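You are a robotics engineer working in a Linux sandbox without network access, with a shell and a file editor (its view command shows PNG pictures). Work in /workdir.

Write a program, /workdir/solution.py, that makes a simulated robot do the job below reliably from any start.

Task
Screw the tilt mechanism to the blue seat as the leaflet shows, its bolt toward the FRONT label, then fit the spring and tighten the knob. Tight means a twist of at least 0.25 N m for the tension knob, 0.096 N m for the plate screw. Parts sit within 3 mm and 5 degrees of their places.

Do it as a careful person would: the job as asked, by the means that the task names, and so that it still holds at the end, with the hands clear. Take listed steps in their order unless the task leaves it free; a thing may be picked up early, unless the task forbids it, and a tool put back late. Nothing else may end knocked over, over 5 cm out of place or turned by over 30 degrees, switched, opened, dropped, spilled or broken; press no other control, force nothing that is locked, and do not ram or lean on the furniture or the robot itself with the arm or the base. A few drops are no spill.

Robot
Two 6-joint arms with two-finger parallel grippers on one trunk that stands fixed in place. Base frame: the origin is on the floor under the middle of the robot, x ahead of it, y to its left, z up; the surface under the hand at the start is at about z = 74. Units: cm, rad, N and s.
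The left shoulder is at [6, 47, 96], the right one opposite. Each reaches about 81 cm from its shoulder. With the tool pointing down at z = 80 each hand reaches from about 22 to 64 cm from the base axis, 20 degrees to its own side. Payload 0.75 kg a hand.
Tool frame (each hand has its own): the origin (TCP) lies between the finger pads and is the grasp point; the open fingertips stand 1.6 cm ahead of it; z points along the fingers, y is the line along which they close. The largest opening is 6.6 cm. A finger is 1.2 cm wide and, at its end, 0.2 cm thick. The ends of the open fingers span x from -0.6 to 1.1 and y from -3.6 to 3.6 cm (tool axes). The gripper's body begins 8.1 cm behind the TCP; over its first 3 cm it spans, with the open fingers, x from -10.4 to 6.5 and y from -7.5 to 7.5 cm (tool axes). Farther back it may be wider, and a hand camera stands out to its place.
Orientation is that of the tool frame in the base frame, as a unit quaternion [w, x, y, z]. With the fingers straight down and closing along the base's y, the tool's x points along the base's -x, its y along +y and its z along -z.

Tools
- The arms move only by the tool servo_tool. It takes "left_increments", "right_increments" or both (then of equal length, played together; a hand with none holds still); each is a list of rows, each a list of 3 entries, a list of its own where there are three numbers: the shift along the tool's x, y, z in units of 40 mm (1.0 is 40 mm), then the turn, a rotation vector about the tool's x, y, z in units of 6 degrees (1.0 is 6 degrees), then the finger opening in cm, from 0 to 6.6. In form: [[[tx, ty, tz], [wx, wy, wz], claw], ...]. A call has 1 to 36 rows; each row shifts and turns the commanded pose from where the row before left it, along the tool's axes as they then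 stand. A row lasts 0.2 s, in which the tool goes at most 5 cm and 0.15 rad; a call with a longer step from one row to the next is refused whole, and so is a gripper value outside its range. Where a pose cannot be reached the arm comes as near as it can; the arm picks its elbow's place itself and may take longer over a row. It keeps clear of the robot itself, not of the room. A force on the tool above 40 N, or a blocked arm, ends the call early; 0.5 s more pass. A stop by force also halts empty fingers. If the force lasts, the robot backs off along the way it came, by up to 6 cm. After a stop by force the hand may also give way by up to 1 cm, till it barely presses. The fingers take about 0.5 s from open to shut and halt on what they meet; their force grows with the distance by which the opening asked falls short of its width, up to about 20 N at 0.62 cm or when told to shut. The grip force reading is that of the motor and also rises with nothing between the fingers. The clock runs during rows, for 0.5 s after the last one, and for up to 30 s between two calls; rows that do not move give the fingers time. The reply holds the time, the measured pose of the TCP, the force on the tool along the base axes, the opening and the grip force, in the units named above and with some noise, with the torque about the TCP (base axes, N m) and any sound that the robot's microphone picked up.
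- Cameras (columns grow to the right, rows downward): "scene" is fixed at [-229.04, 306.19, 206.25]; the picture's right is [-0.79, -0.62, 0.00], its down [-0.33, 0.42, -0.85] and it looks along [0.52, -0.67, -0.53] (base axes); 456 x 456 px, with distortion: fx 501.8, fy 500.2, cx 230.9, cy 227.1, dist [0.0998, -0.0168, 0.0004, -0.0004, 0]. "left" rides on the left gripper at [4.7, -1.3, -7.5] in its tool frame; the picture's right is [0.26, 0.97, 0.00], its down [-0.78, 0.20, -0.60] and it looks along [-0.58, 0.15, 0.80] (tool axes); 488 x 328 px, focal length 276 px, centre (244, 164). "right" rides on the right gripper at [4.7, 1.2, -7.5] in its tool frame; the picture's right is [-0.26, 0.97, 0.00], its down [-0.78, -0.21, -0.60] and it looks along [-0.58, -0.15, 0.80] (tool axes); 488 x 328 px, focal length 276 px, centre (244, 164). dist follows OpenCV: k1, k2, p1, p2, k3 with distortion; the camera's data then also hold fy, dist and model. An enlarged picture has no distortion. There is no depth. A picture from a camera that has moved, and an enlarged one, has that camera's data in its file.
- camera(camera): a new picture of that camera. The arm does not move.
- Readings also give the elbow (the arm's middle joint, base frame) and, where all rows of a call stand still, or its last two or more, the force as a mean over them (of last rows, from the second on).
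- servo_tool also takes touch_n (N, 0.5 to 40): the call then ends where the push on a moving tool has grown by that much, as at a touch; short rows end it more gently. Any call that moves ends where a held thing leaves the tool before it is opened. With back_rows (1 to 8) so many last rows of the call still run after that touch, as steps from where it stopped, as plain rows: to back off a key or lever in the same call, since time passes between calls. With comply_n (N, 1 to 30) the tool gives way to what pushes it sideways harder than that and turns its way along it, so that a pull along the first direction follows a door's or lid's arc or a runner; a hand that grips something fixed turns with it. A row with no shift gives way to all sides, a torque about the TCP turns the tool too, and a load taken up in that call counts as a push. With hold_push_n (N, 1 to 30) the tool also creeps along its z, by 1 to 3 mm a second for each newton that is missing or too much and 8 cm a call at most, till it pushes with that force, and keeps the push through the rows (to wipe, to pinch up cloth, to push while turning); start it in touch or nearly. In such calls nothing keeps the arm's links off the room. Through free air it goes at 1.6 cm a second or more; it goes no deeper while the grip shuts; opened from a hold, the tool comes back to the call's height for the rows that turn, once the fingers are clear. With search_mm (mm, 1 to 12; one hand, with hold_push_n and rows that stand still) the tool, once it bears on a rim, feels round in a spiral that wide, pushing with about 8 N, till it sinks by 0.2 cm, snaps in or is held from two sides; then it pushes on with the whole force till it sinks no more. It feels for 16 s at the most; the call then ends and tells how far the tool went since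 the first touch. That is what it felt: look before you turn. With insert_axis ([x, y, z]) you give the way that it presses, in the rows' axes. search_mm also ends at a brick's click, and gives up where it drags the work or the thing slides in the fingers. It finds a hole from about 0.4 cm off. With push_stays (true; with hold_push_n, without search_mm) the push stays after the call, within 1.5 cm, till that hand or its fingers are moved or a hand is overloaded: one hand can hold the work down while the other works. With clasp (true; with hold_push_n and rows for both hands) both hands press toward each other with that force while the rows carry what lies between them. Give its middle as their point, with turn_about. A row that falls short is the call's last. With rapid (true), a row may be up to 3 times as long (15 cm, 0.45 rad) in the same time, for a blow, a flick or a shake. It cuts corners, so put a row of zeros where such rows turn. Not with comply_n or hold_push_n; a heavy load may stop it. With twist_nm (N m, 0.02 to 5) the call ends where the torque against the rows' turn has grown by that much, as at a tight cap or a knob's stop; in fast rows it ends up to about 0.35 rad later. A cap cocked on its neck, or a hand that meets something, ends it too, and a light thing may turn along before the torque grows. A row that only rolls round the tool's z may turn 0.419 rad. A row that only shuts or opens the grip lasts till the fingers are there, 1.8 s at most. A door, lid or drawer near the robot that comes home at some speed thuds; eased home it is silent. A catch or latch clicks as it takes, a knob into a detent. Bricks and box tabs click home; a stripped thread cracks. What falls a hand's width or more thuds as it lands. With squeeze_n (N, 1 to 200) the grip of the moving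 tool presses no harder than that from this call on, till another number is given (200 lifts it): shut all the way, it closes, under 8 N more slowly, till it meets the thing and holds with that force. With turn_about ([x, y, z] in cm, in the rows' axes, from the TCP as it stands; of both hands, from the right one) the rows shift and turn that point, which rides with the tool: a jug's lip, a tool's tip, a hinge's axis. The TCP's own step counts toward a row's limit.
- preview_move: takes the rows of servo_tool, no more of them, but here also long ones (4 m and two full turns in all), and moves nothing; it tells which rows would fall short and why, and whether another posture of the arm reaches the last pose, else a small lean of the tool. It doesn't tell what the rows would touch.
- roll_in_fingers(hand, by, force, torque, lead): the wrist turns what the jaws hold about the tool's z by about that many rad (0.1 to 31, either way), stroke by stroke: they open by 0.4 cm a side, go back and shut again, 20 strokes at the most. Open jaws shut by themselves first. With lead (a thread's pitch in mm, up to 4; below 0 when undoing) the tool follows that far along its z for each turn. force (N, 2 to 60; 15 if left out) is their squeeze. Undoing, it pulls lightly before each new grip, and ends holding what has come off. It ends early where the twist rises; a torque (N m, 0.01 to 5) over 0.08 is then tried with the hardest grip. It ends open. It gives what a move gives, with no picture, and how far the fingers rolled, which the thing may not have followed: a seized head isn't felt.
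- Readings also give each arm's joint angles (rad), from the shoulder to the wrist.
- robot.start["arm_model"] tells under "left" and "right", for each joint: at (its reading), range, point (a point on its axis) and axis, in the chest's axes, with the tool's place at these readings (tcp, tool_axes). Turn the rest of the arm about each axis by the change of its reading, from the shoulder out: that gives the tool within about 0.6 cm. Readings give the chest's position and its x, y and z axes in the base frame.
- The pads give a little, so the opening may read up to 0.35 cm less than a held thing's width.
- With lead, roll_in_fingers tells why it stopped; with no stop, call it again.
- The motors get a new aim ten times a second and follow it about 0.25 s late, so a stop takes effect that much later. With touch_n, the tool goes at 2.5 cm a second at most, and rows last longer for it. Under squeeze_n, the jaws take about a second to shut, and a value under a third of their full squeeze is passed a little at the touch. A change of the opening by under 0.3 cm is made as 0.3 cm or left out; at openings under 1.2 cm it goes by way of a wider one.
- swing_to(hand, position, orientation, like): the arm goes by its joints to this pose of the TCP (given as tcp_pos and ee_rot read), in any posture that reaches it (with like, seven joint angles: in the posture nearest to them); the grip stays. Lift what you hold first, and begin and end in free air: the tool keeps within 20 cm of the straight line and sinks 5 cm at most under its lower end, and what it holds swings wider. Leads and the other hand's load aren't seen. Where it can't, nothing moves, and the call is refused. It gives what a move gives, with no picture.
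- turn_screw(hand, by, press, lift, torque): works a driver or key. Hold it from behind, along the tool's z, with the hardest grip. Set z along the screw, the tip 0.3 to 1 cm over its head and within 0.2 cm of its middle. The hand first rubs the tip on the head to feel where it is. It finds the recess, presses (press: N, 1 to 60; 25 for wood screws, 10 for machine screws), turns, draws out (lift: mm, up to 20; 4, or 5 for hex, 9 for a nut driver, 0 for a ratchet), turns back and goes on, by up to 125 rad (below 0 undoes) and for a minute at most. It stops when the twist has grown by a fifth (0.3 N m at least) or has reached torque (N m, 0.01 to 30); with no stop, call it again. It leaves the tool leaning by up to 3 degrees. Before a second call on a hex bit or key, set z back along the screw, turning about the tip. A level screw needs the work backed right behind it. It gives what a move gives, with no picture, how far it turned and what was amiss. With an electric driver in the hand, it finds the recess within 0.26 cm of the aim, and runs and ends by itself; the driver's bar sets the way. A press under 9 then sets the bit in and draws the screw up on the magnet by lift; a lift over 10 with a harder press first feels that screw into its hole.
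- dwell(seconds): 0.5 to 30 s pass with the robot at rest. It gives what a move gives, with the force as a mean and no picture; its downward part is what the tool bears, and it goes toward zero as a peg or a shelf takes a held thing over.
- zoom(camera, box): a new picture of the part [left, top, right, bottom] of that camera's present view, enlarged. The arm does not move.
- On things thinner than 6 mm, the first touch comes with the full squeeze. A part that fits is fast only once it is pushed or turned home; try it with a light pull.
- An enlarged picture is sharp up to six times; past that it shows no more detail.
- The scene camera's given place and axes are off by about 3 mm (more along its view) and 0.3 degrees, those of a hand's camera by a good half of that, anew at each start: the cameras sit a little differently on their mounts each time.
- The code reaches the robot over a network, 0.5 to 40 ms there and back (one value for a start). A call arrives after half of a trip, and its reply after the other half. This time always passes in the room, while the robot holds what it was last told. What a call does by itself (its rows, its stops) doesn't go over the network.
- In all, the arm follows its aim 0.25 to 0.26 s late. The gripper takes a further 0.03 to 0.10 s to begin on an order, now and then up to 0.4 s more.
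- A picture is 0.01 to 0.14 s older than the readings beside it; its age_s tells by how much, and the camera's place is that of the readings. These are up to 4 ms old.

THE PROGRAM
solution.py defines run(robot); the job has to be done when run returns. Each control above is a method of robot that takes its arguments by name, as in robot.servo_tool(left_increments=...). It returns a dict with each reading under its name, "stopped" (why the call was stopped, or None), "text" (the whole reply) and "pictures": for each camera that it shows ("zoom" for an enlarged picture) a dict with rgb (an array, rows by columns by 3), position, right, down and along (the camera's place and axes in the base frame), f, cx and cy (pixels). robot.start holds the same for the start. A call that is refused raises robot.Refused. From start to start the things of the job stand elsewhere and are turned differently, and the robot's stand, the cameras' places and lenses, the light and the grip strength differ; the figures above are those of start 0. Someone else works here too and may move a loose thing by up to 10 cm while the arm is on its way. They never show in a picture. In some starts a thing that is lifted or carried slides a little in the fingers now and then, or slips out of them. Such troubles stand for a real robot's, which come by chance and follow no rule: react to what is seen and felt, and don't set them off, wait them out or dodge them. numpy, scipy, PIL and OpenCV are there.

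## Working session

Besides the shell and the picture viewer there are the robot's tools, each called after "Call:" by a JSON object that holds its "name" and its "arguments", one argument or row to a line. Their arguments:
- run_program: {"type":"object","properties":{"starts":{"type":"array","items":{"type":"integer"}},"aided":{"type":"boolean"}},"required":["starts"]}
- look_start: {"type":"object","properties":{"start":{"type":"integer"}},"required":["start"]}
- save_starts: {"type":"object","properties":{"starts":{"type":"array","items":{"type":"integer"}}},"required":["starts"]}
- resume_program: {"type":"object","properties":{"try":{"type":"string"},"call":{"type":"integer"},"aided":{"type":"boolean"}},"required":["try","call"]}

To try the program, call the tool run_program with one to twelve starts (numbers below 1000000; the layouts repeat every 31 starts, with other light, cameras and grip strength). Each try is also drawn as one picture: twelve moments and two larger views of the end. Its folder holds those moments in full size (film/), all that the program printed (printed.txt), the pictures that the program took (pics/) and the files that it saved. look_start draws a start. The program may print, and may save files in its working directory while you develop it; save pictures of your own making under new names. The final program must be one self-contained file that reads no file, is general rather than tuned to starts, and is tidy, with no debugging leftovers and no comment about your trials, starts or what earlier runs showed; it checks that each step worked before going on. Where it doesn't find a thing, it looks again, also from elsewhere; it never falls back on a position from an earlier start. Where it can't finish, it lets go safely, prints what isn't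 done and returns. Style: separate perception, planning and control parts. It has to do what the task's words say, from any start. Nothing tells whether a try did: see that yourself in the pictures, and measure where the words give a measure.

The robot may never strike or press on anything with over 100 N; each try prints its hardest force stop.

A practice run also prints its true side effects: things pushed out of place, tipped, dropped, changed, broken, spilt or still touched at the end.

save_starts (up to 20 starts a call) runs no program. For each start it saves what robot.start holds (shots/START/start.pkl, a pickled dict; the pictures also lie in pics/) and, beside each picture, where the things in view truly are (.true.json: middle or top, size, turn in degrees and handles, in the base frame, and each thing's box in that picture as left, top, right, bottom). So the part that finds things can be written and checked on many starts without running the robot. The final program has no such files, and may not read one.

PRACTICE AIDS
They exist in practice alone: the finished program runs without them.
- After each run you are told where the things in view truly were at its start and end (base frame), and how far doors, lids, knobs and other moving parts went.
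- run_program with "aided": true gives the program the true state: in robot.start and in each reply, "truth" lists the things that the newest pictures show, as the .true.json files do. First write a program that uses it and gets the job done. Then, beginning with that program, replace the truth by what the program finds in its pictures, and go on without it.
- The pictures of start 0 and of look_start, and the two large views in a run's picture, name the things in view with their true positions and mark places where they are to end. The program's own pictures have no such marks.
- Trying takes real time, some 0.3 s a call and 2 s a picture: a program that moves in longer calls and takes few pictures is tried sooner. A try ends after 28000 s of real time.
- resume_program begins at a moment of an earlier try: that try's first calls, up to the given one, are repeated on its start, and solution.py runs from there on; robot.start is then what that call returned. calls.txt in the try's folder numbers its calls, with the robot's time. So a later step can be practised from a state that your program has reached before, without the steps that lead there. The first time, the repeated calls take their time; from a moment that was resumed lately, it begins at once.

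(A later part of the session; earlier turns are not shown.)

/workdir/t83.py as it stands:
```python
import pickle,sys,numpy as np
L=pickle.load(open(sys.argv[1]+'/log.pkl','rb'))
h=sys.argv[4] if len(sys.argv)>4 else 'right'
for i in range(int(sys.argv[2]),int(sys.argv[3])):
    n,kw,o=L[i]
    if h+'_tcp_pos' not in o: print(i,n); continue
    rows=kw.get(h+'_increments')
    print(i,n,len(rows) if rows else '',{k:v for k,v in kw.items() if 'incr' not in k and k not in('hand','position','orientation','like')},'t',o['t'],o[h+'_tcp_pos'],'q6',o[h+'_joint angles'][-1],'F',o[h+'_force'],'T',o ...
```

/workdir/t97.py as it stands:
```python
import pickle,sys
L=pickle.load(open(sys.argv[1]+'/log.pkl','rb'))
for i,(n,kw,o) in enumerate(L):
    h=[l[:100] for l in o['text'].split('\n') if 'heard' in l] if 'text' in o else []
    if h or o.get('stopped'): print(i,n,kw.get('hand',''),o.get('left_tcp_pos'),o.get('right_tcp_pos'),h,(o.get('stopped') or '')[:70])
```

```bash
cd /workdir && ls runs/112_start199 runs/112_start199/film | head -40; python t83.py runs/112_start199 804 975 right | cut -c1-200 | head -190
```

```text
runs/112_start199:
cal.ck
calls.txt
driver.ck
film
film.png
log.pkl
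mech.ck
o.txt
pics
printed.txt
right.ck
screws.ck
solution.py

runs/112_start199/film:
00_0s.png
01_50s.png
02_96s.png
03_137s.png
04_216s.png
05_332s.png
06_507s.png
07_660s.png
08_815s.png
09_953s.png
10_1176s.png
11_1406s.png
804 dwell  {'seconds': 0.5} t 905.5 [45.92, 10.98, 92.42] q6 -0.634 F [2.9, 4.1, -1.8] T [0.04, -0.05, 0.02] gap 6.56 0.0  []
805 swing_to  {} t 907.5 [54.58, -2.86, 96.25] q6 0.347 F [-0.1, 0.4, -1.3] T [0.01, -0.08, 0.07] gap 6.56 0.0  []
806 dwell  {'seconds': 0.5} t 908.6 [54.55, -2.84, 96.38] q6 0.347 F [2.0, 2.0, -0.9] T [-0.08, 0.01, -0.02] gap 6.56 0.0  []
807 zoom
808 swing_to  {} t 910.1 [55.42, -12.76, 92.82] q6 0.602 F [4.5, 4.3, -1.0] T [0.06, -0.01, 0.03] gap 6.56 0.1  []
809 swing_to  {} t 911.2 [53.9, -25.38, 91.25] q6 0.951 F [5.0, 3.6, -1.4] T [0.1, 0.0, 0.05] gap 6.56 0.0  []
810 dwell  {'seconds': 0.5} t 912.2 [53.88, -25.42, 91.29] q6 0.951 F [4.1, 3.2, -1.4] T [0.08, -0.03, 0.08] gap 6.56 0.0  []
811 camera
812 swing_to  {} t 913.8 [49.14, -33.29, 93.18] q6 1.965 F [3.2, 2.1, -0.1] T [-0.1, 0.05, -0.01] gap 6.56 0.1  []
813 dwell  {'seconds': 0.5} t 914.8 [49.12, -33.28, 93.17] q6 1.965 F [4.2, 2.4, -0.4] T [-0.1, 0.02, 0.02] gap 6.56 0.0  []
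814 camera
815 servo_tool 3 {} t 917.8 [49.1, -33.29, 93.19] q6 1.965 F [3.9, 2.1, 0.1] T [-0.03, 0.07, -0.04] gap 4.95 0.0  []
816 swing_to  {} t 920.1 [65.74, -17.21, 103.07] q6 1.988 F [-3.2, -0.9, 0.9] T [-0.04, -0.04, -0.04] gap 4.95 0.1  []
817 swing_to  {} t 922.2 [52.4, -14.43, 87.95] q6 2.061 F [-4.0, -1.4, -0.3] T [0.04, -0.08, -0.03] gap 4.95 0.1  []
818 swing_to  {} t 923.7 [49.72, -27.89, 83.27] q6 2.124 F [-0.6, 1.0, 0.6] T [0.07, -0.09, -0.03] gap 4.95 0.0  []
819 dwell  {'seconds': 0.5} t 924.7 [49.69, -27.93, 83.24] q6 2.124 F [0.5, 0.5, 1.3] T [0.09, -0.09, -0.02] gap 4.95 0.1  []
820 camera
821 servo_tool 3 {} t 926.1 [49.7, -27.97, 83.23] q6 2.128 F [0.8, -1.0, 1.8] T [0.07, -0.02, -0.01] gap 6.56 0.1  []
822 swing_to  {} t 927.7 [51.89, -26.43, 90.01] q6 2.475 F [4.5, 2.4, -1.0] T [-0.05, 0.05, 0.02] gap 6.56 0.1  []
823 dwell  {'seconds': 0.5} t 928.7 [51.86, -26.4, 90.0] q6 2.475 F [4.6, 1.2, -1.2] T [-0.06, 0.06, 0.01] gap 6.56 0.1  []
824 camera
825 swing_to  {} t 930.4 [53.15, -37.61, 90.09] q6 1.539 F [3.7, 0.1, -1.5] T [0.05, 0.09, 0.08] gap 6.56 0.1  []
826 dwell  {'seconds': 0.5} t 931.4 [53.15, -37.59, 90.11] q6 1.539 F [3.9, 0.6, -1.8] T [0.01, 0.1, 0.07] gap 6.56 0.1  []
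827 camera
828 swing_to  {} t 933.2 [47.74, -38.54, 102.35] q6 1.049 F [-0.2, 0.2, -1.4] T [-0.07, -0.02, -0.06] gap 6.56 0.1  []
829 dwell  {'seconds': 0.5} t 934.2 [47.72, -38.58, 102.47] q6 1.047 F [0.3, -0.5, -2.4] T [-0.03, -0.04, -0.03] gap 6.56 0.1  []
830 camera
831 swing_to  {} t 935.5 [35.87, -36.74, 99.21] q6 0.37 F [4.2, 0.2, -0.3] T [0.01, -0.05, -0.04] gap 6.56 0.1  []
832 swing_to  {} t 936.8 [27.81, -41.16, 98.79] q6 -0.302 F [2.0, 0.6, 0.5] T [0.02, -0.04, 0.02] gap 6.56 0.0  []
833 dwell  {'seconds': 0.5} t 937.8 [27.73, -41.19, 98.77] q6 -0.312 F [1.7, 0.5, -0.8] T [0.02, -0.1, -0.06] gap 6.56 0.0  []
834 camera
835 swing_to  {} t 939.5 [33.99, -35.44, 99.06] q6 -1.511 F [-0.3, -1.1, -0.6] T [0.02, 0.1, -0.03] gap 6.56 0.0  []
836 swing_to  {} t 941.1 [36.98, -25.35, 101.62] q6 -2.721 F [-0.9, -0.4, 0.2] T [-0.04, 0.06, -0.07] gap 6.56 0.0  []
837 dwell  {'seconds': 0.5} t 942.2 [37.03, -25.24, 101.63] q6 -2.723 F [-0.8, -0.4, 0.5] T [-0.05, 0.06, -0.04] gap 6.56 0.1  []
838 camera
839 swing_to  {} t 943.7 [46.65, -29.98, 100.21] q6 -2.793 F [-3.2, -0.2, 0.4] T [0.03, -0.11, 0.01] gap 6.56 0.2  []
840 swing_to  {} t 944.8 [55.39, -38.12, 97.78] q6 -2.864 F [-4.3, -0.9, -1.7] T [0.0, -0.09, -0.03] gap 6.56 0.0  []
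841 swing_to  {} t 945.9 [60.06, -47.53, 89.96] q6 -2.96 F [-4.3, -0.5, 0.5] T [0.01, 0.1, 0.03] gap 6.56 0.1  []
842 dwell  {'seconds': 0.5} t 946.9 [60.15, -47.14, 89.99] q6 -2.964 F [-3.3, 0.4, 0.0] T [-0.02, 0.09, 0.0] gap 6.56 0.0  []
843 camera
844 swing_to  {} t 948.2 [60.07, -47.11, 100.71] q6 -2.89 F [0.1, 0.6, -1.2] T [0.02, -0.06, 0.02] gap 6.56 0.0  []
845 swing_to  {} t 949.9 [51.12, -28.2, 97.8] q6 -1.571 F [-1.7, -0.9, 1.2] T [0.07, -0.07, 0.05] gap 6.56 0.0  []
846 swing_to  {} t 951.6 [37.85, -14.9, 100.02] q6 -0.258 F [-0.5, -1.2, 0.8] T [0.06, 0.06, 0.06] gap 6.56 0.1  []
847 dwell  {'seconds': 0.5} t 952.6 [37.85, -14.91, 100.01] q6 -0.258 F [-0.6, -0.3, 0.5] T [0.07, 0.02, 0.05] gap 6.56 0.0  []
848 camera
849 swing_to  {} t 954.5 [43.9, -18.68, 97.14] q6 1.108 F [4.3, 4.2, 0.7] T [-0.07, 0.03, -0.03] gap 6.56 0.1  []
850 swing_to  {} t 956.2 [49.4, -23.34, 99.83] q6 2.484 F [3.6, 1.4, 0.8] T [-0.05, 0.09, 0.02] gap 6.56 0.0  []
851 dwell  {'seconds': 0.5} t 957.2 [49.35, -23.35, 99.85] q6 2.484 F [5.0, 2.4, 0.3] T [-0.08, 0.11, 0.03] gap 6.56 0.0  []
852 camera
853 swing_to  {} t 959.0 [53.85, -33.48, 90.71] q6 2.201 F [0.0, -0.5, 1.1] T [-0.01, 0.05, 0.02] gap 6.56 0.1  []
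854 dwell  {'seconds': 0.5} t 960.1 [53.78, -33.29, 90.56] q6 2.204 F [-1.0, 0.1, 1.3] T [0.0, 0.1, 0.01] gap 6.56 0.1  []
855 camera
856 swing_to  {} t 961.4 [55.99, -26.61, 94.08] q6 2.007 F [5.2, 1.2, -0.2] T [-0.01, 0.07, 0.05] gap 6.56 0.1  []
857 swing_to  {} t 962.9 [58.4, -21.52, 97.72] q6 1.658 F [3.9, 0.8, -1.6] T [-0.01, 0.01, 0.04] gap 6.56 0.0  []
858 swing_to  {} t 964.6 [47.53, -26.47, 88.22] q6 0.99 F [0.5, -0.4, -0.1] T [0.04, -0.01, 0.1] gap 6.56 0.0  []
859 dwell  {'seconds': 0.5} t 965.6 [47.46, -26.48, 88.15] q6 0.99 F [1.6, -0.2, 1.4] T [0.06, 0.01, 0.09] gap 6.56 0.1  []
860 camera
861 servo_tool 3 {} t 968.5 [47.3, -26.52, 88.0] q6 0.983 F [-1.0, -0.7, 0.2] T [0.07, -0.02, 0.11] gap 4.95 0.0  []
862 swing_to  {} t 970.1 [57.61, -25.66, 89.82] q6 0.04 F [-1.6, -0.6, 1.5] T [-0.02, -0.06, -0.08] gap 4.95 0.0  []
863 swing_to  {} t 971.7 [53.81, -34.33, 83.53] q6 -0.969 F [-3.0, 0.7, 0.1] T [-0.02, -0.07, -0.05] gap 4.95 0.0  []
864 dwell  {'seconds': 0.5} t 972.8 [53.81, -34.34, 83.53] q6 -0.969 F [-3.4, -0.5, 0.7] T [0.03, -0.06, -0.05] gap 4.95 0.0  []
865 camera
866 servo_tool 3 {} t 974.0 [53.83, -34.34, 83.54] q6 -0.969 F [-3.3, -0.5, 0.0] T [0.0, -0.08, -0.05] gap 4.95 0.1  []
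867 swing_to  {} t 974.7 [53.78, -34.25, 83.55] q6 -0.984 F [-0.4, -0.4, -0.1] T [-0.04, -0.1, 0.0] gap 4.95 0.0  []
868 swing_to  {} t 975.5 [54.06, -34.38, 83.23] q6 -0.984 F [-2.2, 0.2, 1.2] T [-0.01, 0.09, 0.07] gap 4.95 0.0  []
869 swing_to  {} t 976.2 [54.51, -33.59, 81.48] q6 -1.004 F [-3.3, 0.3, 0.8] T [0.0, 0.08, 0.03] gap 4.95 0.0  []
870 servo_tool 9 {} t 978.6 [56.34, -32.17, 76.78] q6 -1.045 F [-4.0, -1.1, 2.5] T [-0.01, 0.08, 0.05] gap 4.95 0.1  []
871 servo_tool 3 {} t 979.9 [56.37, -32.11, 76.76] q6 -1.033 F [-3.3, -0.5, 0.2] T [0.02, 0.05, -0.02] gap 2.88 33.0  []
872 swing_to  {} t 980.7 [56.12, -32.2, 76.8] q6 -1.007 F [0.8, 0.5, -2.7] T [0.03, -0.07, -0.09] gap 2.88 32.8  []
873 swing_to  {} t 981.4 [56.21, -32.17, 77.4] q6 -0.997 F [1.9, 0.8, -3.7] T [0.03, -0.09, -0.02] gap 2.88 33.0  []
874 swing_to  {} t 982.2 [56.15, -32.17, 77.91] q6 -0.979 F [0.3, 0.3, -3.4] T [0.0, -0.08, -0.08] gap 2.88 33.1  []
875 swing_to  {} t 983.0 [56.12, -32.17, 79.86] q6 -0.929 F [1.0, 0.4, -2.0] T [0.02, -0.05, -0.04] gap 2.88 33.0  []
876 servo_tool 12 {} t 986.2 [56.01, -32.1, 94.26] q6 -0.695 F [1.2, 0.3, -2.7] T [0.03, -0.07, -0.04] gap 2.86 32.9  []
877 servo_tool 26 {} t 992.0 [54.38, -6.51, 94.29] q6 -0.026 F [-3.0, -5.9, -1.1] T [-0.04, -0.1, -0.02] gap 2.86 33.0  []
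878 swing_to  {} t 992.7 [54.4, -6.47, 94.7] q6 -0.007 F [2.4, 0.2, -3.1] T [0.03, -0.04, -0.02] gap 2.86 33.5  []
879 swing_to  {} t 993.5 [54.43, -6.43, 93.67] q6 -0.026 F [2.2, -1.6, 2.6] T [-0.19, -0.09, -0.01] gap 2.86 33.1  []
880 swing_to  {} t 994.3 [54.36, -6.52, 94.27] q6 -0.009 F [3.2, -1.4, -2.9] T [0.0, -0.16, -0.02] gap 2.86 33.0  []
881 swing_to  {} t 995.1 [54.43, -6.42, 93.71] q6 -0.019 F [5.6, -3.5, 2.9] T [-0.22, -0.12, -0.02] gap 2.86 32.8  []
882 swing_to  {} t 995.9 [54.31, -6.52, 94.17] q6 -0.017 F [3.7, -1.3, -4.3] T [-0.05, -0.15, -0.02] gap 2.86 32.8  []
883 swing_to  {} t 996.6 [54.39, -6.4, 93.69] q6 -0.023 F [5.2, -5.0, 3.6] T [-0.26, -0.1, 0.04] gap 2.86 33.4  []
884 swing_to  {} t 997.4 [54.25, -6.51, 94.05] q6 -0.012 F [5.4, -2.3, -3.7] T [-0.03, -0.19, -0.01] gap 2.86 33.5  []
885 swing_to  {} t 998.2 [54.32, -6.38, 93.69] q6 -0.024 F [6.0, -5.9, 3.9] T [-0.3, -0.08, -0.01] gap 2.86 33.4  []
886 swing_to  {} t 999.0 [54.39, -6.39, 92.81] q6 -0.024 F [6.3, -5.7, 4.2] T [-0.28, -0.1, 0.03] gap 2.86 33.6  []
887 swing_to  {} t 999.7 [54.45, -6.42, 92.13] q6 -0.024 F [6.9, -5.1, 4.4] T [-0.23, -0.11, -0.03] gap 2.86 32.8  []
888 swing_to  {} t 1000.5 [54.45, -6.45, 91.62] q6 -0.024 F [6.9, -5.7, 4.9] T [-0.2, -0.04, 0.0] gap 2.86 32.8  []
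889 swing_to  {} t 1001.2 [54.53, -6.4, 91.52] q6 -0.026 F [4.5, -8.1, 11.8] T [-0.18, 0.1, 0.09] gap 2.86 32.8  []
890 swing_to  {} t 1002.0 [54.65, -6.28, 91.47] q6 -0.026 F [4.0, -8.6, 16.1] T [-0.15, 0.16, 0.15] gap 2.86 33.0  []
891 servo_tool 8 {} t 1004.1 [54.53, -6.34, 93.0] q6 -0.028 F [4.2, -2.2, -3.9] T [-0.09, -0.19, -0.02] gap 2.86 32.4  []
892 swing_to  {} t 1005.0 [52.16, -3.2, 95.68] q6 -0.005 F [-2.2, -2.5, -2.5] T [0.02, -0.04, -0.01] gap 2.86 32.3  []
893 swing_to  {} t 1005.7 [51.54, -2.62, 93.04] q6 -0.019 F [0.8, 1.4, 1.1] T [-0.08, 0.08, 0.01] gap 2.86 32.9  []
894 swing_to  {} t 1006.5 [54.3, -5.5, 94.82] q6 -0.007 F [1.3, 0.9, -3.4] T [0.08, -0.01, 0.0] gap 2.84 32.6  []
895 swing_to  {} t 1007.3 [53.55, -4.44, 93.68] q6 -0.014 F [1.6, 2.3, 1.4] T [-0.08, 0.04, 0.04] gap 2.82 33.0  []
896 swing_to  {} t 1008.1 [54.48, -5.7, 94.62] q6 -0.01 F [1.5, 0.1, -1.9] T [0.12, -0.03, 0.0] gap 2.82 33.7  []
897 swing_to  {} t 1008.9 [53.67, -4.62, 93.63] q6 -0.017 F [1.6, 1.6, 1.9] T [-0.06, -0.01, -0.04] gap 2.82 32.3  []
898 swing_to  {} t 1009.7 [54.44, -5.75, 94.61] q6 -0.01 F [1.6, 0.6, -2.3] T [0.09, 0.0, -0.01] gap 2.82 33.1  []
899 swing_to  {} t 1010.4 [53.76, -4.82, 93.63] q6 -0.019 F [1.2, 0.8, 2.5] T [-0.03, 0.02, 0.02] gap 2.82 33.2  []
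900 swing_to  {} t 1011.2 [53.8, -4.59, 93.15] q6 -0.031 F [2.4, 2.9, 4.3] T [-0.02, 0.01, 0.02] gap 2.82 33.0  []
901 swing_to  {} t 1012.0 [53.95, -4.5, 92.85] q6 -0.026 F [3.9, 4.4, 5.0] T [0.02, -0.02, 0.03] gap 2.82 33.1  []
902 swing_to  {} t 1012.7 [54.02, -4.43, 92.6] q6 -0.026 F [5.0, 4.8, 7.3] T [0.02, -0.01, 0.03] gap 2.82 32.6  []
903 servo_tool 6 {} t 1014.5 [53.99, -4.48, 93.46] q6 -0.026 F [0.6, 0.0, -3.3] T [0.04, -0.05, -0.01] gap 2.82 32.9  []
904 swing_to  {} t 1015.2 [53.91, -5.27, 94.64] q6 -0.002 F [1.2, 0.9, -3.0] T [0.07, -0.06, 0.01] gap 2.82 33.1  []
905 swing_to  {} t 1016.0 [53.34, -4.55, 93.7] q6 -0.017 F [1.4, 1.1, 2.6] T [-0.03, 0.02, 0.01] gap 2.82 33.2  []
906 swing_to  {} t 1016.8 [53.9, -5.41, 94.42] q6 0.009 F [0.7, 1.6, -2.8] T [0.1, -0.09, 0.06] gap 2.82 32.8  []
907 swing_to  {} t 1017.6 [53.42, -4.63, 93.63] q6 -0.01 F [1.6, 0.5, 4.0] T [-0.02, -0.04, 0.02] gap 2.82 33.2  []
908 swing_to  {} t 1018.4 [53.83, -5.34, 94.38] q6 0.005 F [1.0, 0.5, -3.5] T [0.11, -0.01, 0.01] gap 2.82 32.8  []
909 swing_to  {} t 1019.1 [53.44, -4.7, 93.57] q6 -0.005 F [2.9, 1.7, 3.2] T [0.01, -0.05, 0.0] gap 2.82 33.2  []
910 swing_to  {} t 1019.9 [53.77, -5.29, 94.31] q6 0.0 F [1.0, 0.8, -3.2] T [0.05, -0.06, 0.02] gap 2.82 33.2  []
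911 swing_to  {} t 1020.7 [53.29, -4.55, 93.49] q6 -0.014 F [2.0, 2.6, 2.9] T [-0.03, -0.02, 0.01] gap 2.82 33.3  []
912 swing_to  {} t 1021.5 [53.39, -4.35, 93.13] q6 -0.016 F [3.9, 3.0, 5.3] T [-0.05, -0.08, 0.04] gap 2.82 33.4  []
913 swing_to  {} t 1022.2 [53.48, -4.25, 92.88] q6 -0.017 F [3.8, 4.2, 7.8] T [-0.05, -0.08, 0.02] gap 2.82 33.0  []
914 servo_tool 6 {} t 1024.0 [53.39, -4.29, 93.63] q6 -0.014 F [0.1, -1.0, -2.3] T [0.07, -0.07, -0.02] gap 2.82 33.0  []
915 swing_to  {} t 1024.7 [53.55, -5.45, 94.82] q6 -0.023 F [6.6, 4.1, -0.8] T [0.07, -0.03, 0.03] gap 2.82 32.5  []
916 swing_to  {} t 1025.5 [52.93, -4.92, 93.75] q6 -0.009 F [1.8, 0.3, 3.9] T [-0.01, -0.12, 0.03] gap 2.82 33.5  []
917 swing_to  {} t 1026.3 [53.16, -5.56, 94.1] q6 -0.016 F [0.4, 0.6, -1.8] T [0.06, -0.05, -0.02] gap 2.82 33.3  []
918 swing_to  {} t 1027.1 [52.82, -4.81, 93.57] q6 -0.005 F [2.9, 2.4, 4.7] T [0.0, -0.06, -0.01] gap 2.82 32.9  []
919 swing_to  {} t 1027.8 [53.17, -5.67, 94.28] q6 -0.021 F [0.6, 1.2, -1.2] T [0.02, 0.02, 0.0] gap 2.82 33.3  []
920 swing_to  {} t 1028.6 [52.83, -4.91, 93.5] q6 -0.012 F [3.2, 2.5, 5.2] T [-0.05, -0.08, 0.02] gap 2.82 32.7  []
921 swing_to  {} t 1029.4 [52.93, -4.75, 93.27] q6 -0.012 F [2.9, 1.9, 7.4] T [-0.02, -0.04, 0.02] gap 2.82 33.0  []
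922 swing_to  {} t 1030.2 [51.8, -4.02, 91.48] q6 -0.01 F [-0.7, 1.2, 0.9] T [0.01, -0.04, 0.01] gap 2.82 33.6  []
923 swing_to  {} t 1030.9 [51.62, -3.96, 90.94] q6 -0.01 F [0.9, 1.8, 2.1] T [-0.15, 0.02, -0.05] gap 2.82 33.3  []
924 swing_to  {} t 1031.7 [51.5, -3.86, 90.52] q6 -0.01 F [-1.7, 2.2, 2.9] T [-0.06, 0.04, 0.02] gap 2.82 33.0  []
925 swing_to  {} t 1032.4 [51.38, -3.65, 89.95] q6 -0.01 F [-1.5, 2.0, 5.1] T [-0.13, 0.07, -0.01] gap 2.82 32.7  []
926 swing_to  {} t 1033.2 [51.21, -3.5, 89.35] q6 -0.012 F [-3.2, 1.8, 3.6] T [-0.15, -0.03, 0.03] gap 2.82 32.7  []
927 swing_to  {} t 1033.9 [51.24, -3.3, 89.1] q6 -0.014 F [-4.3, 1.4, 7.6] T [-0.14, -0.05, -0.03] gap 2.82 33.0  []
928 swing_to  {} t 1034.7 [51.31, -3.16, 89.06] q6 -0.007 F [-4.3, 0.9, 11.5] T [-0.03, 0.07, -0.05] gap 2.82 33.4  []
929 swing_to  {} t 1035.4 [51.39, -3.02, 88.89] q6 -0.003 F [-3.7, 0.9, 14.5] T [-0.13, -0.09, -0.07] gap 2.82 32.9  []
930 servo_tool 13 {} t 1038.5 [51.07, -3.11, 92.88] q6 0.005 F [0.8, -0.1, -2.0] T [0.06, -0.04, -0.01] gap 2.82 33.6  []
931 swing_to  {} t 1039.3 [53.6, -6.34, 94.54] q6 -0.005 F [5.7, 4.2, -0.8] T [0.12, -0.04, 0.02] gap 2.82 32.4  []
932 swing_to  {} t 1040.1 [52.71, -5.45, 93.54] q6 -0.019 F [1.5, -0.5, 5.7] T [-0.03, -0.09, -0.01] gap 2.82 32.2  []
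933 swing_to  {} t 1040.9 [53.16, -6.26, 93.83] q6 -0.002 F [0.5, 0.8, -2.9] T [0.12, -0.04, -0.02] gap 2.82 32.6  []
934 swing_to  {} t 1041.7 [52.77, -5.48, 93.46] q6 -0.012 F [1.1, 1.3, 5.2] T [-0.05, -0.04, 0.02] gap 2.82 32.9  []
935 swing_to  {} t 1042.5 [52.91, -5.29, 93.21] q6 -0.017 F [3.1, 3.0, 8.3] T [-0.05, -0.03, 0.04] gap 2.82 32.7  []
936 swing_to  {} t 1043.2 [53.04, -5.17, 93.05] q6 -0.017 F [3.6, 2.6, 11.9] T [-0.03, -0.04, 0.04] gap 2.82 33.0  []
937 swing_to  {} t 1044.0 [53.81, -6.65, 94.58] q6 -0.016 F [-0.1, -0.6, -1.2] T [0.09, -0.03, -0.01] gap 2.82 32.8  []
938 swing_to  {} t 1044.8 [53.1, -5.7, 93.18] q6 -0.024 F [2.0, 0.9, 4.3] T [-0.02, -0.02, 0.02] gap 2.82 33.1  []
939 swing_to  {} t 1045.6 [53.87, -6.66, 94.2] q6 -0.024 F [1.7, -0.2, -1.9] T [0.05, -0.04, 0.02] gap 2.82 33.1  []
940 swing_to  {} t 1046.4 [53.16, -5.77, 93.18] q6 -0.035 F [1.4, 0.5, 2.2] T [-0.09, 0.05, -0.01] gap 2.82 32.7  []
941 swing_to  {} t 1047.2 [53.94, -6.68, 94.38] q6 -0.021 F [1.3, -0.1, -2.1] T [0.08, -0.06, 0.0] gap 2.82 32.6  []
942 swing_to  {} t 1048.0 [53.08, -5.74, 93.2] q6 -0.035 F [0.4, 0.9, 1.6] T [-0.07, 0.08, -0.03] gap 2.82 32.9  []
943 swing_to  {} t 1048.7 [53.98, -6.65, 94.42] q6 -0.019 F [0.4, 1.4, -2.3] T [0.06, -0.01, 0.03] gap 2.82 32.6  []
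944 swing_to  {} t 1049.5 [53.1, -5.71, 93.25] q6 -0.03 F [0.5, 0.6, 1.0] T [-0.1, -0.01, -0.01] gap 2.82 33.3  []
945 swing_to  {} t 1050.3 [53.27, -5.58, 93.02] q6 -0.033 F [0.8, 0.1, 3.7] T [-0.08, 0.05, 0.01] gap 2.82 33.4  []
946 swing_to  {} t 1051.0 [53.4, -5.45, 92.9] q6 -0.031 F [1.4, 0.8, 6.5] T [-0.06, 0.04, 0.01] gap 2.82 32.4  []
947 swing_to  {} t 1051.9 [54.61, -6.4, 95.53] q6 -0.021 F [-1.7, -0.8, -2.0] T [0.09, -0.05, -0.03] gap 2.82 33.0  []
948 swing_to  {} t 1052.7 [53.74, -5.41, 93.32] q6 -0.033 F [0.4, 1.4, 0.9] T [-0.09, 0.07, 0.01] gap 2.82 33.4  []
949 swing_to  {} t 1053.5 [54.65, -6.54, 94.78] q6 -0.019 F [3.9, 2.5, -1.4] T [-0.06, 0.06, 0.0] gap 2.82 33.3  []
950 swing_to  {} t 1054.2 [53.74, -5.48, 93.44] q6 -0.028 F [0.4, 0.4, 0.5] T [-0.1, 0.03, 0.01] gap 2.82 33.0  []
951 swing_to  {} t 1055.0 [54.68, -6.52, 94.76] q6 -0.023 F [1.3, 1.0, -2.6] T [0.09, -0.05, -0.01] gap 2.82 33.2  []
952 swing_to  {} t 1055.8 [53.82, -5.5, 93.51] q6 -0.033 F [-0.4, 0.6, 0.9] T [-0.11, 0.05, 0.01] gap 2.82 33.0  []
953 swing_to  {} t 1056.6 [53.87, -5.59, 92.69] q6 -0.037 F [1.4, 0.1, 0.8] T [-0.06, 0.03, 0.0] gap 2.82 33.2  []
954 swing_to  {} t 1057.3 [54.2, -5.79, 92.39] q6 -0.038 F [2.4, 0.2, 3.2] T [-0.08, 0.05, 0.0] gap 2.82 33.0  []
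955 swing_to  {} t 1058.1 [54.57, -6.19, 91.71] q6 -0.04 F [1.8, -0.8, 2.2] T [-0.05, 0.03, 0.01] gap 2.82 33.2  []
956 swing_to  {} t 1058.8 [54.75, -6.16, 91.34] q6 -0.035 F [3.5, 2.7, 4.3] T [0.0, 0.05, -0.02] gap 2.82 32.9  []
957 swing_to  {} t 1059.6 [54.86, -6.13, 91.11] q6 -0.033 F [4.6, 2.4, 5.0] T [0.01, 0.11, -0.08] gap 2.82 33.3  []
958 servo_tool 9 {} t 1061.9 [54.93, -6.2, 93.66] q6 -0.037 F [1.0, 0.9, -2.1] T [0.04, -0.07, 0.0] gap 2.82 33.6  []
959 swing_to  {} t 1062.8 [54.69, -5.24, 96.77] q6 -0.003 F [-4.0, -4.1, -2.0] T [0.04, -0.03, 0.03] gap 2.82 32.6  []
960 swing_to  {} t 1063.6 [53.8, -4.25, 93.42] q6 -0.014 F [-0.7, 0.9, 1.5] T [-0.11, 0.01, 0.01] gap 2.82 32.9  []
961 swing_to  {} t 1064.3 [53.9, -4.29, 92.59] q6 -0.016 F [1.1, 0.1, 1.5] T [-0.03, 0.07, 0.01] gap 2.82 33.3  []
962 swing_to  {} t 1065.1 [54.0, -4.24, 92.26] q6 -0.016 F [1.4, 0.8, 2.7] T [-0.05, 0.06, 0.03] gap 2.82 32.8  []
963 swing_to  {} t 1065.8 [54.03, -4.22, 91.68] q6 -0.016 F [1.8, 1.7, 2.0] T [-0.08, 0.04, -0.01] gap 2.82 33.3  []
964 swing_to  {} t 1066.6 [54.03, -4.22, 91.14] q6 -0.016 F [3.1, 2.1, 2.1] T [-0.04, 0.04, 0.02] gap 2.82 32.9  []
965 swing_to  {} t 1067.3 [54.05, -4.25, 90.51] q6 -0.016 F [1.8, 1.9, 1.5] T [-0.05, 0.03, -0.01] gap 2.82 33.0  []
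966 swing_to  {} t 1068.1 [54.06, -4.24, 89.97] q6 -0.016 F [1.9, 1.6, 2.1] T [-0.04, -0.03, 0.04] gap 2.82 33.2  []
967 swing_to  {} t 1068.8 [54.08, -4.23, 89.29] q6 -0.016 F [1.2, 2.4, 1.3] T [-0.03, 0.03, 0.03] gap 2.82 33.2  []
968 swing_to  {} t 1069.6 [54.06, -4.24, 88.69] q6 -0.016 F [1.7, 1.3, 1.0] T [-0.07, 0.03, -0.02] gap 2.82 32.9  []
969 swing_to  {} t 1070.3 [54.31, -4.34, 88.43] q6 -0.016 F [1.0, 1.2, 4.2] T [-0.02, -0.02, 0.0] gap 2.82 33.2  []
970 swing_to  {} t 1071.1 [54.47, -4.48, 88.05] q6 -0.016 F [1.4, 1.0, 5.1] T [0.02, -0.02, -0.01] gap 2.82 33.4  []
971 swing_to  {} t 1071.8 [54.58, -4.5, 87.66] q6 -0.016 F [1.0, 0.0, 6.2] T [0.01, -0.03, -0.02] gap 2.82 32.7  []
972 servo_tool 15 {} t 1075.4 [54.65, -4.53, 93.61] q6 -0.012 F [0.1, 1.9, -2.5] T [0.07, -0.04, 0.04] gap 2.82 33.0  []
973 swing_to  {} t 1076.2 [54.92, -5.29, 94.86] q6 -0.005 F [1.4, 1.2, -2.4] T [0.07, -0.04, 0.02] gap 2.82 32.9  []
974 swing_to  {} t 1077.0 [54.0, -4.31, 93.49] q6 -0.014 F [0.7, 0.7, 0.4] T [-0.08, 0.04, -0.02] gap 2.82 32.7  []
```

```bash
cd /workdir && python t83.py runs/112_start199 874 880 left | cut -c1-200; python t97.py runs/112_start199 | cut -c1-200 | tail -20; grep -n "" runs/112_start199/printed.txt | tail -5 | cut -c1-200; grep -n "def approach" -A45 src/50_control.py; grep -n "def let_go" -B2 -A25 src/50_control.py; grep -n "def pick_up" -A40 src/50_control.py
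```

```text
874 swing_to  {} t 982.2 [32.33, 48.92, 112.43] q6 -0.106 F [0.1, -0.7, -0.7] T [-0.03, -0.03, -0.01] gap 6.56 0.1  []
875 swing_to  {} t 983.0 [32.33, 48.92, 112.43] q6 -0.106 F [0.4, -0.3, 0.1] T [0.02, -0.01, -0.01] gap 6.56 0.1  []
876 servo_tool  {} t 986.2 [32.33, 48.92, 112.43] q6 -0.106 F [0.3, -0.3, 1.4] T [-0.01, -0.01, -0.02] gap 6.56 0.1  []
877 servo_tool  {} t 992.0 [32.33, 48.92, 112.43] q6 -0.106 F [-0.2, -0.1, 0.1] T [0.0, 0.04, -0.01] gap 6.56 0.2  []
878 swing_to  {} t 992.7 [32.33, 48.92, 112.43] q6 -0.106 F [0.6, -0.3, 0.1] T [0.0, -0.02, 0.02] gap 6.56 0.1  []
879 swing_to  {} t 993.5 [32.33, 48.92, 112.43] q6 -0.106 F [0.2, -0.4, -0.3] T [0.02, -0.01, 0.0] gap 6.56 0.0  []
427 swing_to right [32.11, 48.86, 111.98] [46.95, -11.08, 94.87] ['heard: click'] 
458 dwell  [32.11, 48.86, 111.98] [61.92, -10.18, 94.58] ['heard: click'] 
672 dwell  [45.04, 11.41, 99.01] [31.76, -49.01, 112.3] ['heard: click'] 
702 dwell  [59.85, 12.98, 99.05] [31.71, -49.0, 112.38] ['heard: click'] 
1:mode 1
2:driver Failure('a screw could not be driven home')
3:spring Failure('the spring that fell is out of reach')
4:spring Failure('the spring that fell is out of reach')
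5:spring Failure('the spring that fell is out of reach')
234:    def approach(self, goal, point=(0.0, 0.0, 0.0), way=-UP, within=0.04, tries=8):
235-        """Comes up to a pose along a way, again and again, until a point of the tool lands true."""
236-        rate = self.rate(goal, way)
237-        sense = np.where(rate < 0, -1.0, 1.0)
238-        for attempt in range(tries):
239-            q = self.posture(goal)
240-            back = q - sense * np.clip(np.abs(rate), 0.012, 0.1)
241-            self.aim(back + self.offset(back, -sense))
242-            self.aim(q + self.offset(q, sense))
243-            self.bias += (q - self.q) / (attempt + 1.2)
244-            miss = self.pose(point) - goal(point)
245-            aside = norm(miss - way * (miss @ way))
246-            if aside < within * (1 + 0.1 * attempt) and abs(miss @ way) < 0.15:
247-                break
248-        self.lag = self.command - q
249-        return aside
250-
251-    def advance(self, goal, point=(0.0, 0.0, 0.0), press=0.0):
252-        """Goes on after an approach, with the joints trailing as they did there. A point may press down (N)."""
253-        q = self.posture(goal)
254-        self.aim(q + self.lag - press * self.arm.jacobian(q, point)[2] / self.STIFFNESS)
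255-        return (self.pose(point) - goal(point))[2]
256-
257-    def step(self, goal, way=-UP):
258-        """A short move along a way."""
259-        q = self.posture(goal)
260-        self.aim(q + self.offset(q, np.clip(self.rate(goal, way) / 0.002, -1, 1)))
261-
262-    def rise(self, *heights, way=UP):
263-        """Goes straight up, or along another way, to these distances from where it is, step by step."""
264-        begin = self.pose
265-        for height in heights:
266-            self.step(begin.shifted(height * way), way)
267-
268-    def shove(self, point, way, distance, back):
269-        """Pushes what a point of the tool meets close by over a distance, then backs off. Gives how far that went.
270-
271-        The arm is a soft spring: it is wound up in steps no longer than what is left to go, so nothing overshoots.
272-        """
273-        begin, J = self.pose, self.arm.jacobian(self.q, point)
274-        give = way @ J[:3] @ (J[:3].T @ way / self.STIFFNESS)
275-        sense = np.clip(np.linalg.solve(J, np.r_[way, 0, 0, 0]) / 0.002, -1, 1)
276-        wound = gone = moved = 0.0
277-        touch = None
278-        while moved < distance - 0.03 and wound / give < 15 and (touch is not None or gone < 2.2):
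279-            step = float(np.clip(0.7 * (distance - moved), 0.07, 0.6)) if wound / give > 2 else min(0.25, 2 * give)
330-        return held
331-
332:    def let_go(self, kind, way=UP):
333-        """Opens the fingers and goes up, clear of the thing."""
334-        if kind.NEAR < 1:
335-            self.release(max(kind.OPENING, self.gap + 0.6))
336-            self.rise(0.4, 0.9, 1.5, 3.5, way=way)
337-        else:
338-            self.relax()
339-            self.release(kind.OPENING)
340-            self.slide(self.pose.shifted(6.5 * way))
341-
342-    def withdraw(self):
343-        """Opens the fingers wide and goes back along them."""
344-        self.release(self.OPEN)
345-        self.slide(self.pose.shifted(-6 * self.pose.R[:, 2]))
346-
347-    def release(self, opening):
348-        self.body.load, self.body.weight, self.pivot = np.zeros((0, 4)), 0.0, None
349-        self.grip(opening)
302:    def pick_up(self, kind, place, grip):
303-        """Grips a round thing and lifts it a little. Gives its pose in the tool's frame, or None if it stays."""
304-        way, point = unit(grip.pose.p - self.arm.tool(grip.before).p), grip.pose.inverse()(place.p)
305-        self.grip(grip.opening)
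306-        self.travel(grip.before)
307-        if kind.NEAR < 1:
308-            self.approach(grip.pose.shifted(-kind.NEAR * way), point, way)
309-            self.advance(grip.pose)
310-        else:
311-            self.approach(grip.pose.shifted(-kind.NEAR * way), way=way, within=0.08, tries=3)
312-            self.slide(grip.pose, 0.8)
313-        gap, out = self.grip(0.0), UP if place.R[2, 2] > 0.5 else -way
314-        dbg('gap', gap, self.pose(point) - place.p, grip.style, grip.pose.R[:, 2])
315-        if not (kind.WIDTHS[0] < gap < kind.WIDTHS[1] if grip.style else gap > 0.5 * kind.WIDTHS[0]):
316-            self.planner.shun(self.q)
317-            return self.let_go(kind, out)
318-        seen, meant = (pose.inverse()(place.p) for pose in (self.pose, grip.pose))
319-        held = Pose([seen[0], meant[1], seen[2]], grip.pose.R.T @ place.R)
320-        self.hold(kind.SPHERES, self.pose @ held)
321-        self.planner.obstacles.pop(kind.NAME, None)
322-        begin = self.pose.p
323-        self.rise(0.4, 0.9, 1.5, way=out)
324-        if (self.pose.p - begin) @ out < 0.6:   # it sticks
325-            dbg('STICKS', self.pose.p - begin)
326-            self.relax()
327-            self.planner.shun(self.q)
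328-            return self.let_go(kind, out)
329-        self.rise(2.15, way=out)
330-        return held
331-
332-    def let_go(self, kind, way=UP):
333-        """Opens the fingers and goes up, clear of the thing."""
334-        if kind.NEAR < 1:
335-            self.release(max(kind.OPENING, self.gap + 0.6))
336-            self.rise(0.4, 0.9, 1.5, 3.5, way=way)
337-        else:
338-            self.relax()
339-            self.release(kind.OPENING)
340-            self.slide(self.pose.shifted(6.5 * way))
341-
342-    def withdraw(self):
```

View /workdir/runs/112_start199/film/10_1176s.png

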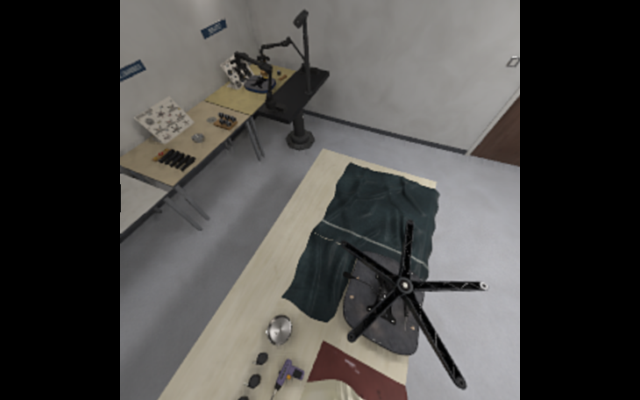

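```bash
cd /workdir && python t83.py runs/112_start199 1062 1182 right | cut -c1-150 | grep -v swing_to | head -60; cat t64.py
```

```text
1071 servo_tool 3 {} t 1167.9 [54.16, -4.24, 87.37] q6 -0.01 F [2.3, 2.4, -0.3] T [-0.08, 0.05, -0.01] gap 4.99 0.0  []
1072 servo_tool 7 {} t 1169.8 [54.21, -4.29, 94.0] q6 -0.009 F [1.0, 0.1, -1.6] T [0.08, -0.06, 0.0] gap 4.99 0.1  []
1073 servo_tool 3 {} t 1171.2 [54.22, -4.29, 94.25] q6 -0.009 F [3.8, 3.1, 0.2] T [-0.03, 0.01, -0.05] gap 6.6 0.0  []
1075 dwell  {'seconds': 0.5} t 1174.0 [49.22, -5.91, 97.63] q6 -1.098 F [-4.5, -5.1, -2.2] T [0.06, -0.03, 0.01] gap 6.6 0.0  []
1076 zoom
1078 dwell  {'seconds': 0.5} t 1177.0 [53.46, -9.9, 95.82] q6 -2.573 F [6.2, 4.0, 0.8] T [-0.11, 0.04, 0.02] gap 6.6 0.1  []
1079 zoom
1081 dwell  {'seconds': 0.5} t 1180.1 [45.95, -1.24, 100.83] q6 -2.522 F [-2.6, -6.3, -1.2] T [0.06, 0.0, 0.01] gap 6.6 0.0  []
1082 zoom
1084 dwell  {'seconds': 0.5} t 1182.6 [53.61, -4.76, 98.36] q6 -2.176 F [3.6, 5.2, 0.4] T [-0.08, 0.03, -0.1] gap 6.6 0.1  []
1085 zoom
1086 zoom
1087 zoom
1088 zoom
1090 dwell  {'seconds': 0.5} t 1186.4 [46.09, 2.09, 98.18] q6 -2.632 F [-4.8, -5.6, -1.3] T [0.07, -0.09, 0.02] gap 6.6 0.1  []
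1091 zoom
1093 dwell  {'seconds': 0.5} t 1188.7 [55.56, -8.79, 98.5] q6 -2.307 F [-3.2, -1.7, -0.3] T [0.02, -0.11, 0.02] gap 6.6 0.0  []
1094 zoom
1096 dwell  {'seconds': 0.5} t 1191.5 [53.04, -12.63, 90.26] q6 -0.972 F [5.0, 3.6, -0.6] T [-0.01, 0.01, -0.02] gap 6.6 0.0  []
1097 zoom
1098 servo_tool 3 {} t 1195.3 [53.04, -12.68, 90.41] q6 -0.969 F [-0.6, -0.3, -2.5] T [0.08, -0.06, 0.04] gap 4.99 0.0  []
1106 servo_tool 9 {} t 1204.6 [55.1, -3.53, 85.62] q6 0.138 F [-5.1, -4.2, 3.6] T [0.11, -0.02, 0.08] gap 4.99 0.1  []
1107 servo_tool 3 {} t 1205.9 [55.03, -3.37, 85.65] q6 0.127 F [-3.0, -1.2, 1.9] T [0.0, -0.01, 0.05] gap 2.79 33.1  []
1112 servo_tool 8 {} t 1211.4 [53.19, -4.52, 95.43] q6 0.112 F [0.5, 0.6, -3.1] T [0.07, -0.09, -0.02] gap 2.79 32.9  []
1113 servo_tool 32 {} t 1218.4 [52.18, -5.06, 94.92] q6 1.792 F [-1.4, -1.8, 0.4] T [-0.02, 0.02, 0.02] gap 2.79 33.0  []
1114 servo_tool 6 {} t 1220.1 [53.57, -5.16, 94.52] q6 2.068 F [-1.0, -0.8, 0.3] T [-0.09, 0.04, 0.05] gap 2.79 32.7  []
1125 servo_tool 8 {} t 1230.0 [53.68, -5.4, 93.95] q6 2.025 F [1.6, 0.8, -2.6] T [0.01, -0.04, -0.08] gap 2.79 33.2  []
1140 servo_tool 3 {} t 1241.9 [54.15, -5.22, 87.23] q6 1.845 F [-0.3, 0.0, -1.0] T [0.04, 0.1, 0.04] gap 4.99 0.1  []
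1141 servo_tool 7 {} t 1243.8 [54.12, -5.33, 93.58] q6 2.072 F [0.8, 0.7, -2.8] T [0.06, -0.08, -0.11] gap 4.99 0.2  []
1142 servo_tool 3 {} t 1245.2 [54.18, -5.39, 93.63] q6 2.08 F [1.6, 0.9, -0.8] T [0.02, 0.11, 0.08] gap 6.6 0.0  []
1144 dwell  {'seconds': 0.5} t 1247.7 [52.49, -9.31, 99.25] q6 1.463 F [0.7, 0.5, -2.0] T [0.03, -0.06, -0.03] gap 6.6 0.1  []
1145 zoom
1147 dwell  {'seconds': 0.5} t 1250.0 [46.49, 0.49, 102.65] q6 1.445 F [-3.9, -4.7, -2.2] T [0.04, -0.04, 0.03] gap 6.6 0.0  []
1148 zoom
1150 dwell  {'seconds': 0.5} t 1252.9 [59.44, -5.61, 97.03] q6 2.824 F [-5.8, -4.1, -1.1] T [0.03, -0.05, -0.01] gap 6.6 0.1  []
1151 zoom
1153 dwell  {'seconds': 0.5} t 1255.6 [55.33, -8.71, 100.02] q6 2.091 F [5.2, 3.4, 0.1] T [0.01, -0.04, -0.04] gap 6.6 0.0  []
1154 zoom
1155 zoom
1156 zoom
1157 zoom
1159 dwell  {'seconds': 0.5} t 1259.7 [51.3, 0.35, 97.07] q6 2.704 F [0.8, 0.9, 0.8] T [-0.02, 0.08, -0.03] gap 6.6 0.0  []
1160 zoom
1161 zoom
1162 zoom
1163 zoom
1168 dwell  {'seconds': 0.5} t 1269.2 [58.54, -10.1, 97.62] q6 -2.82 F [6.5, 5.0, 0.9] T [-0.04, 0.03, 0.01] gap 6.6 0.1  []
1169 zoom
1172 dwell  {'seconds': 0.5} t 1273.3 [52.49, -12.05, 95.9] q6 -2.604 F [3.6, 2.9, -2.2] T [-0.05, 0.0, -0.06] gap 6.6 0.0  []
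1173 zoom
1175 dwell  {'seconds': 0.5} t 1275.6 [58.68, -13.21, 90.39] q6 -2.012 F [-3.2, -1.5, 1.6] T [0.05, 0.0, 0.09] gap 6.6 0.0  []
1176 zoom
1179 dwell  {'seconds': 0.5} t 1279.9 [63.2, -12.61, 98.43] q6 0.323 F [-7.6, -3.6, -1.7] T [0.06, -0.07, -0.03] gap 6.6 0.0  []
1180 zoom
exec(open('dev/off.py').read())
run,ck,src=sys.argv[1:4]; ids=[int(a) for a in sys.argv[4:]]
J,V,L=loadck('runs/'+run,ck,'runs/'+src)
ids=[max(j for j in V if j<=i) for i in ids]; print(ids,[V[i].pose.p.round(1) for i in ids])
tile([gam(bgr(V[i]),0.7) for i in ids],3 if len(ids)!=4 else 2)
```

```bash
cd /workdir && python t64.py 112_start199 driver 112_start199 807 1076 1079 1094 1145 1148 1169 1173 1176 2>&1 | tail -3
```

```text
[807, 1076, 1079, 1094, 1145, 1148, 1169, 1173, 1176] [array([ 52.7,  -2.8, 105.2]), array([ 46.3,  -9.4, 105.3]), array([ 56.4, -13.7, 102.9]), array([ 57.1, -10.8, 107.1]), array([ 51.1, -10.5, 107.5]), array([ 42.6,   0.8, 110.5]), array([ 59.8, -11.8, 106.2]), array([ 47.3, -13.5, 103.2]), array([ 55.8, -15.7,  98.2])]
```

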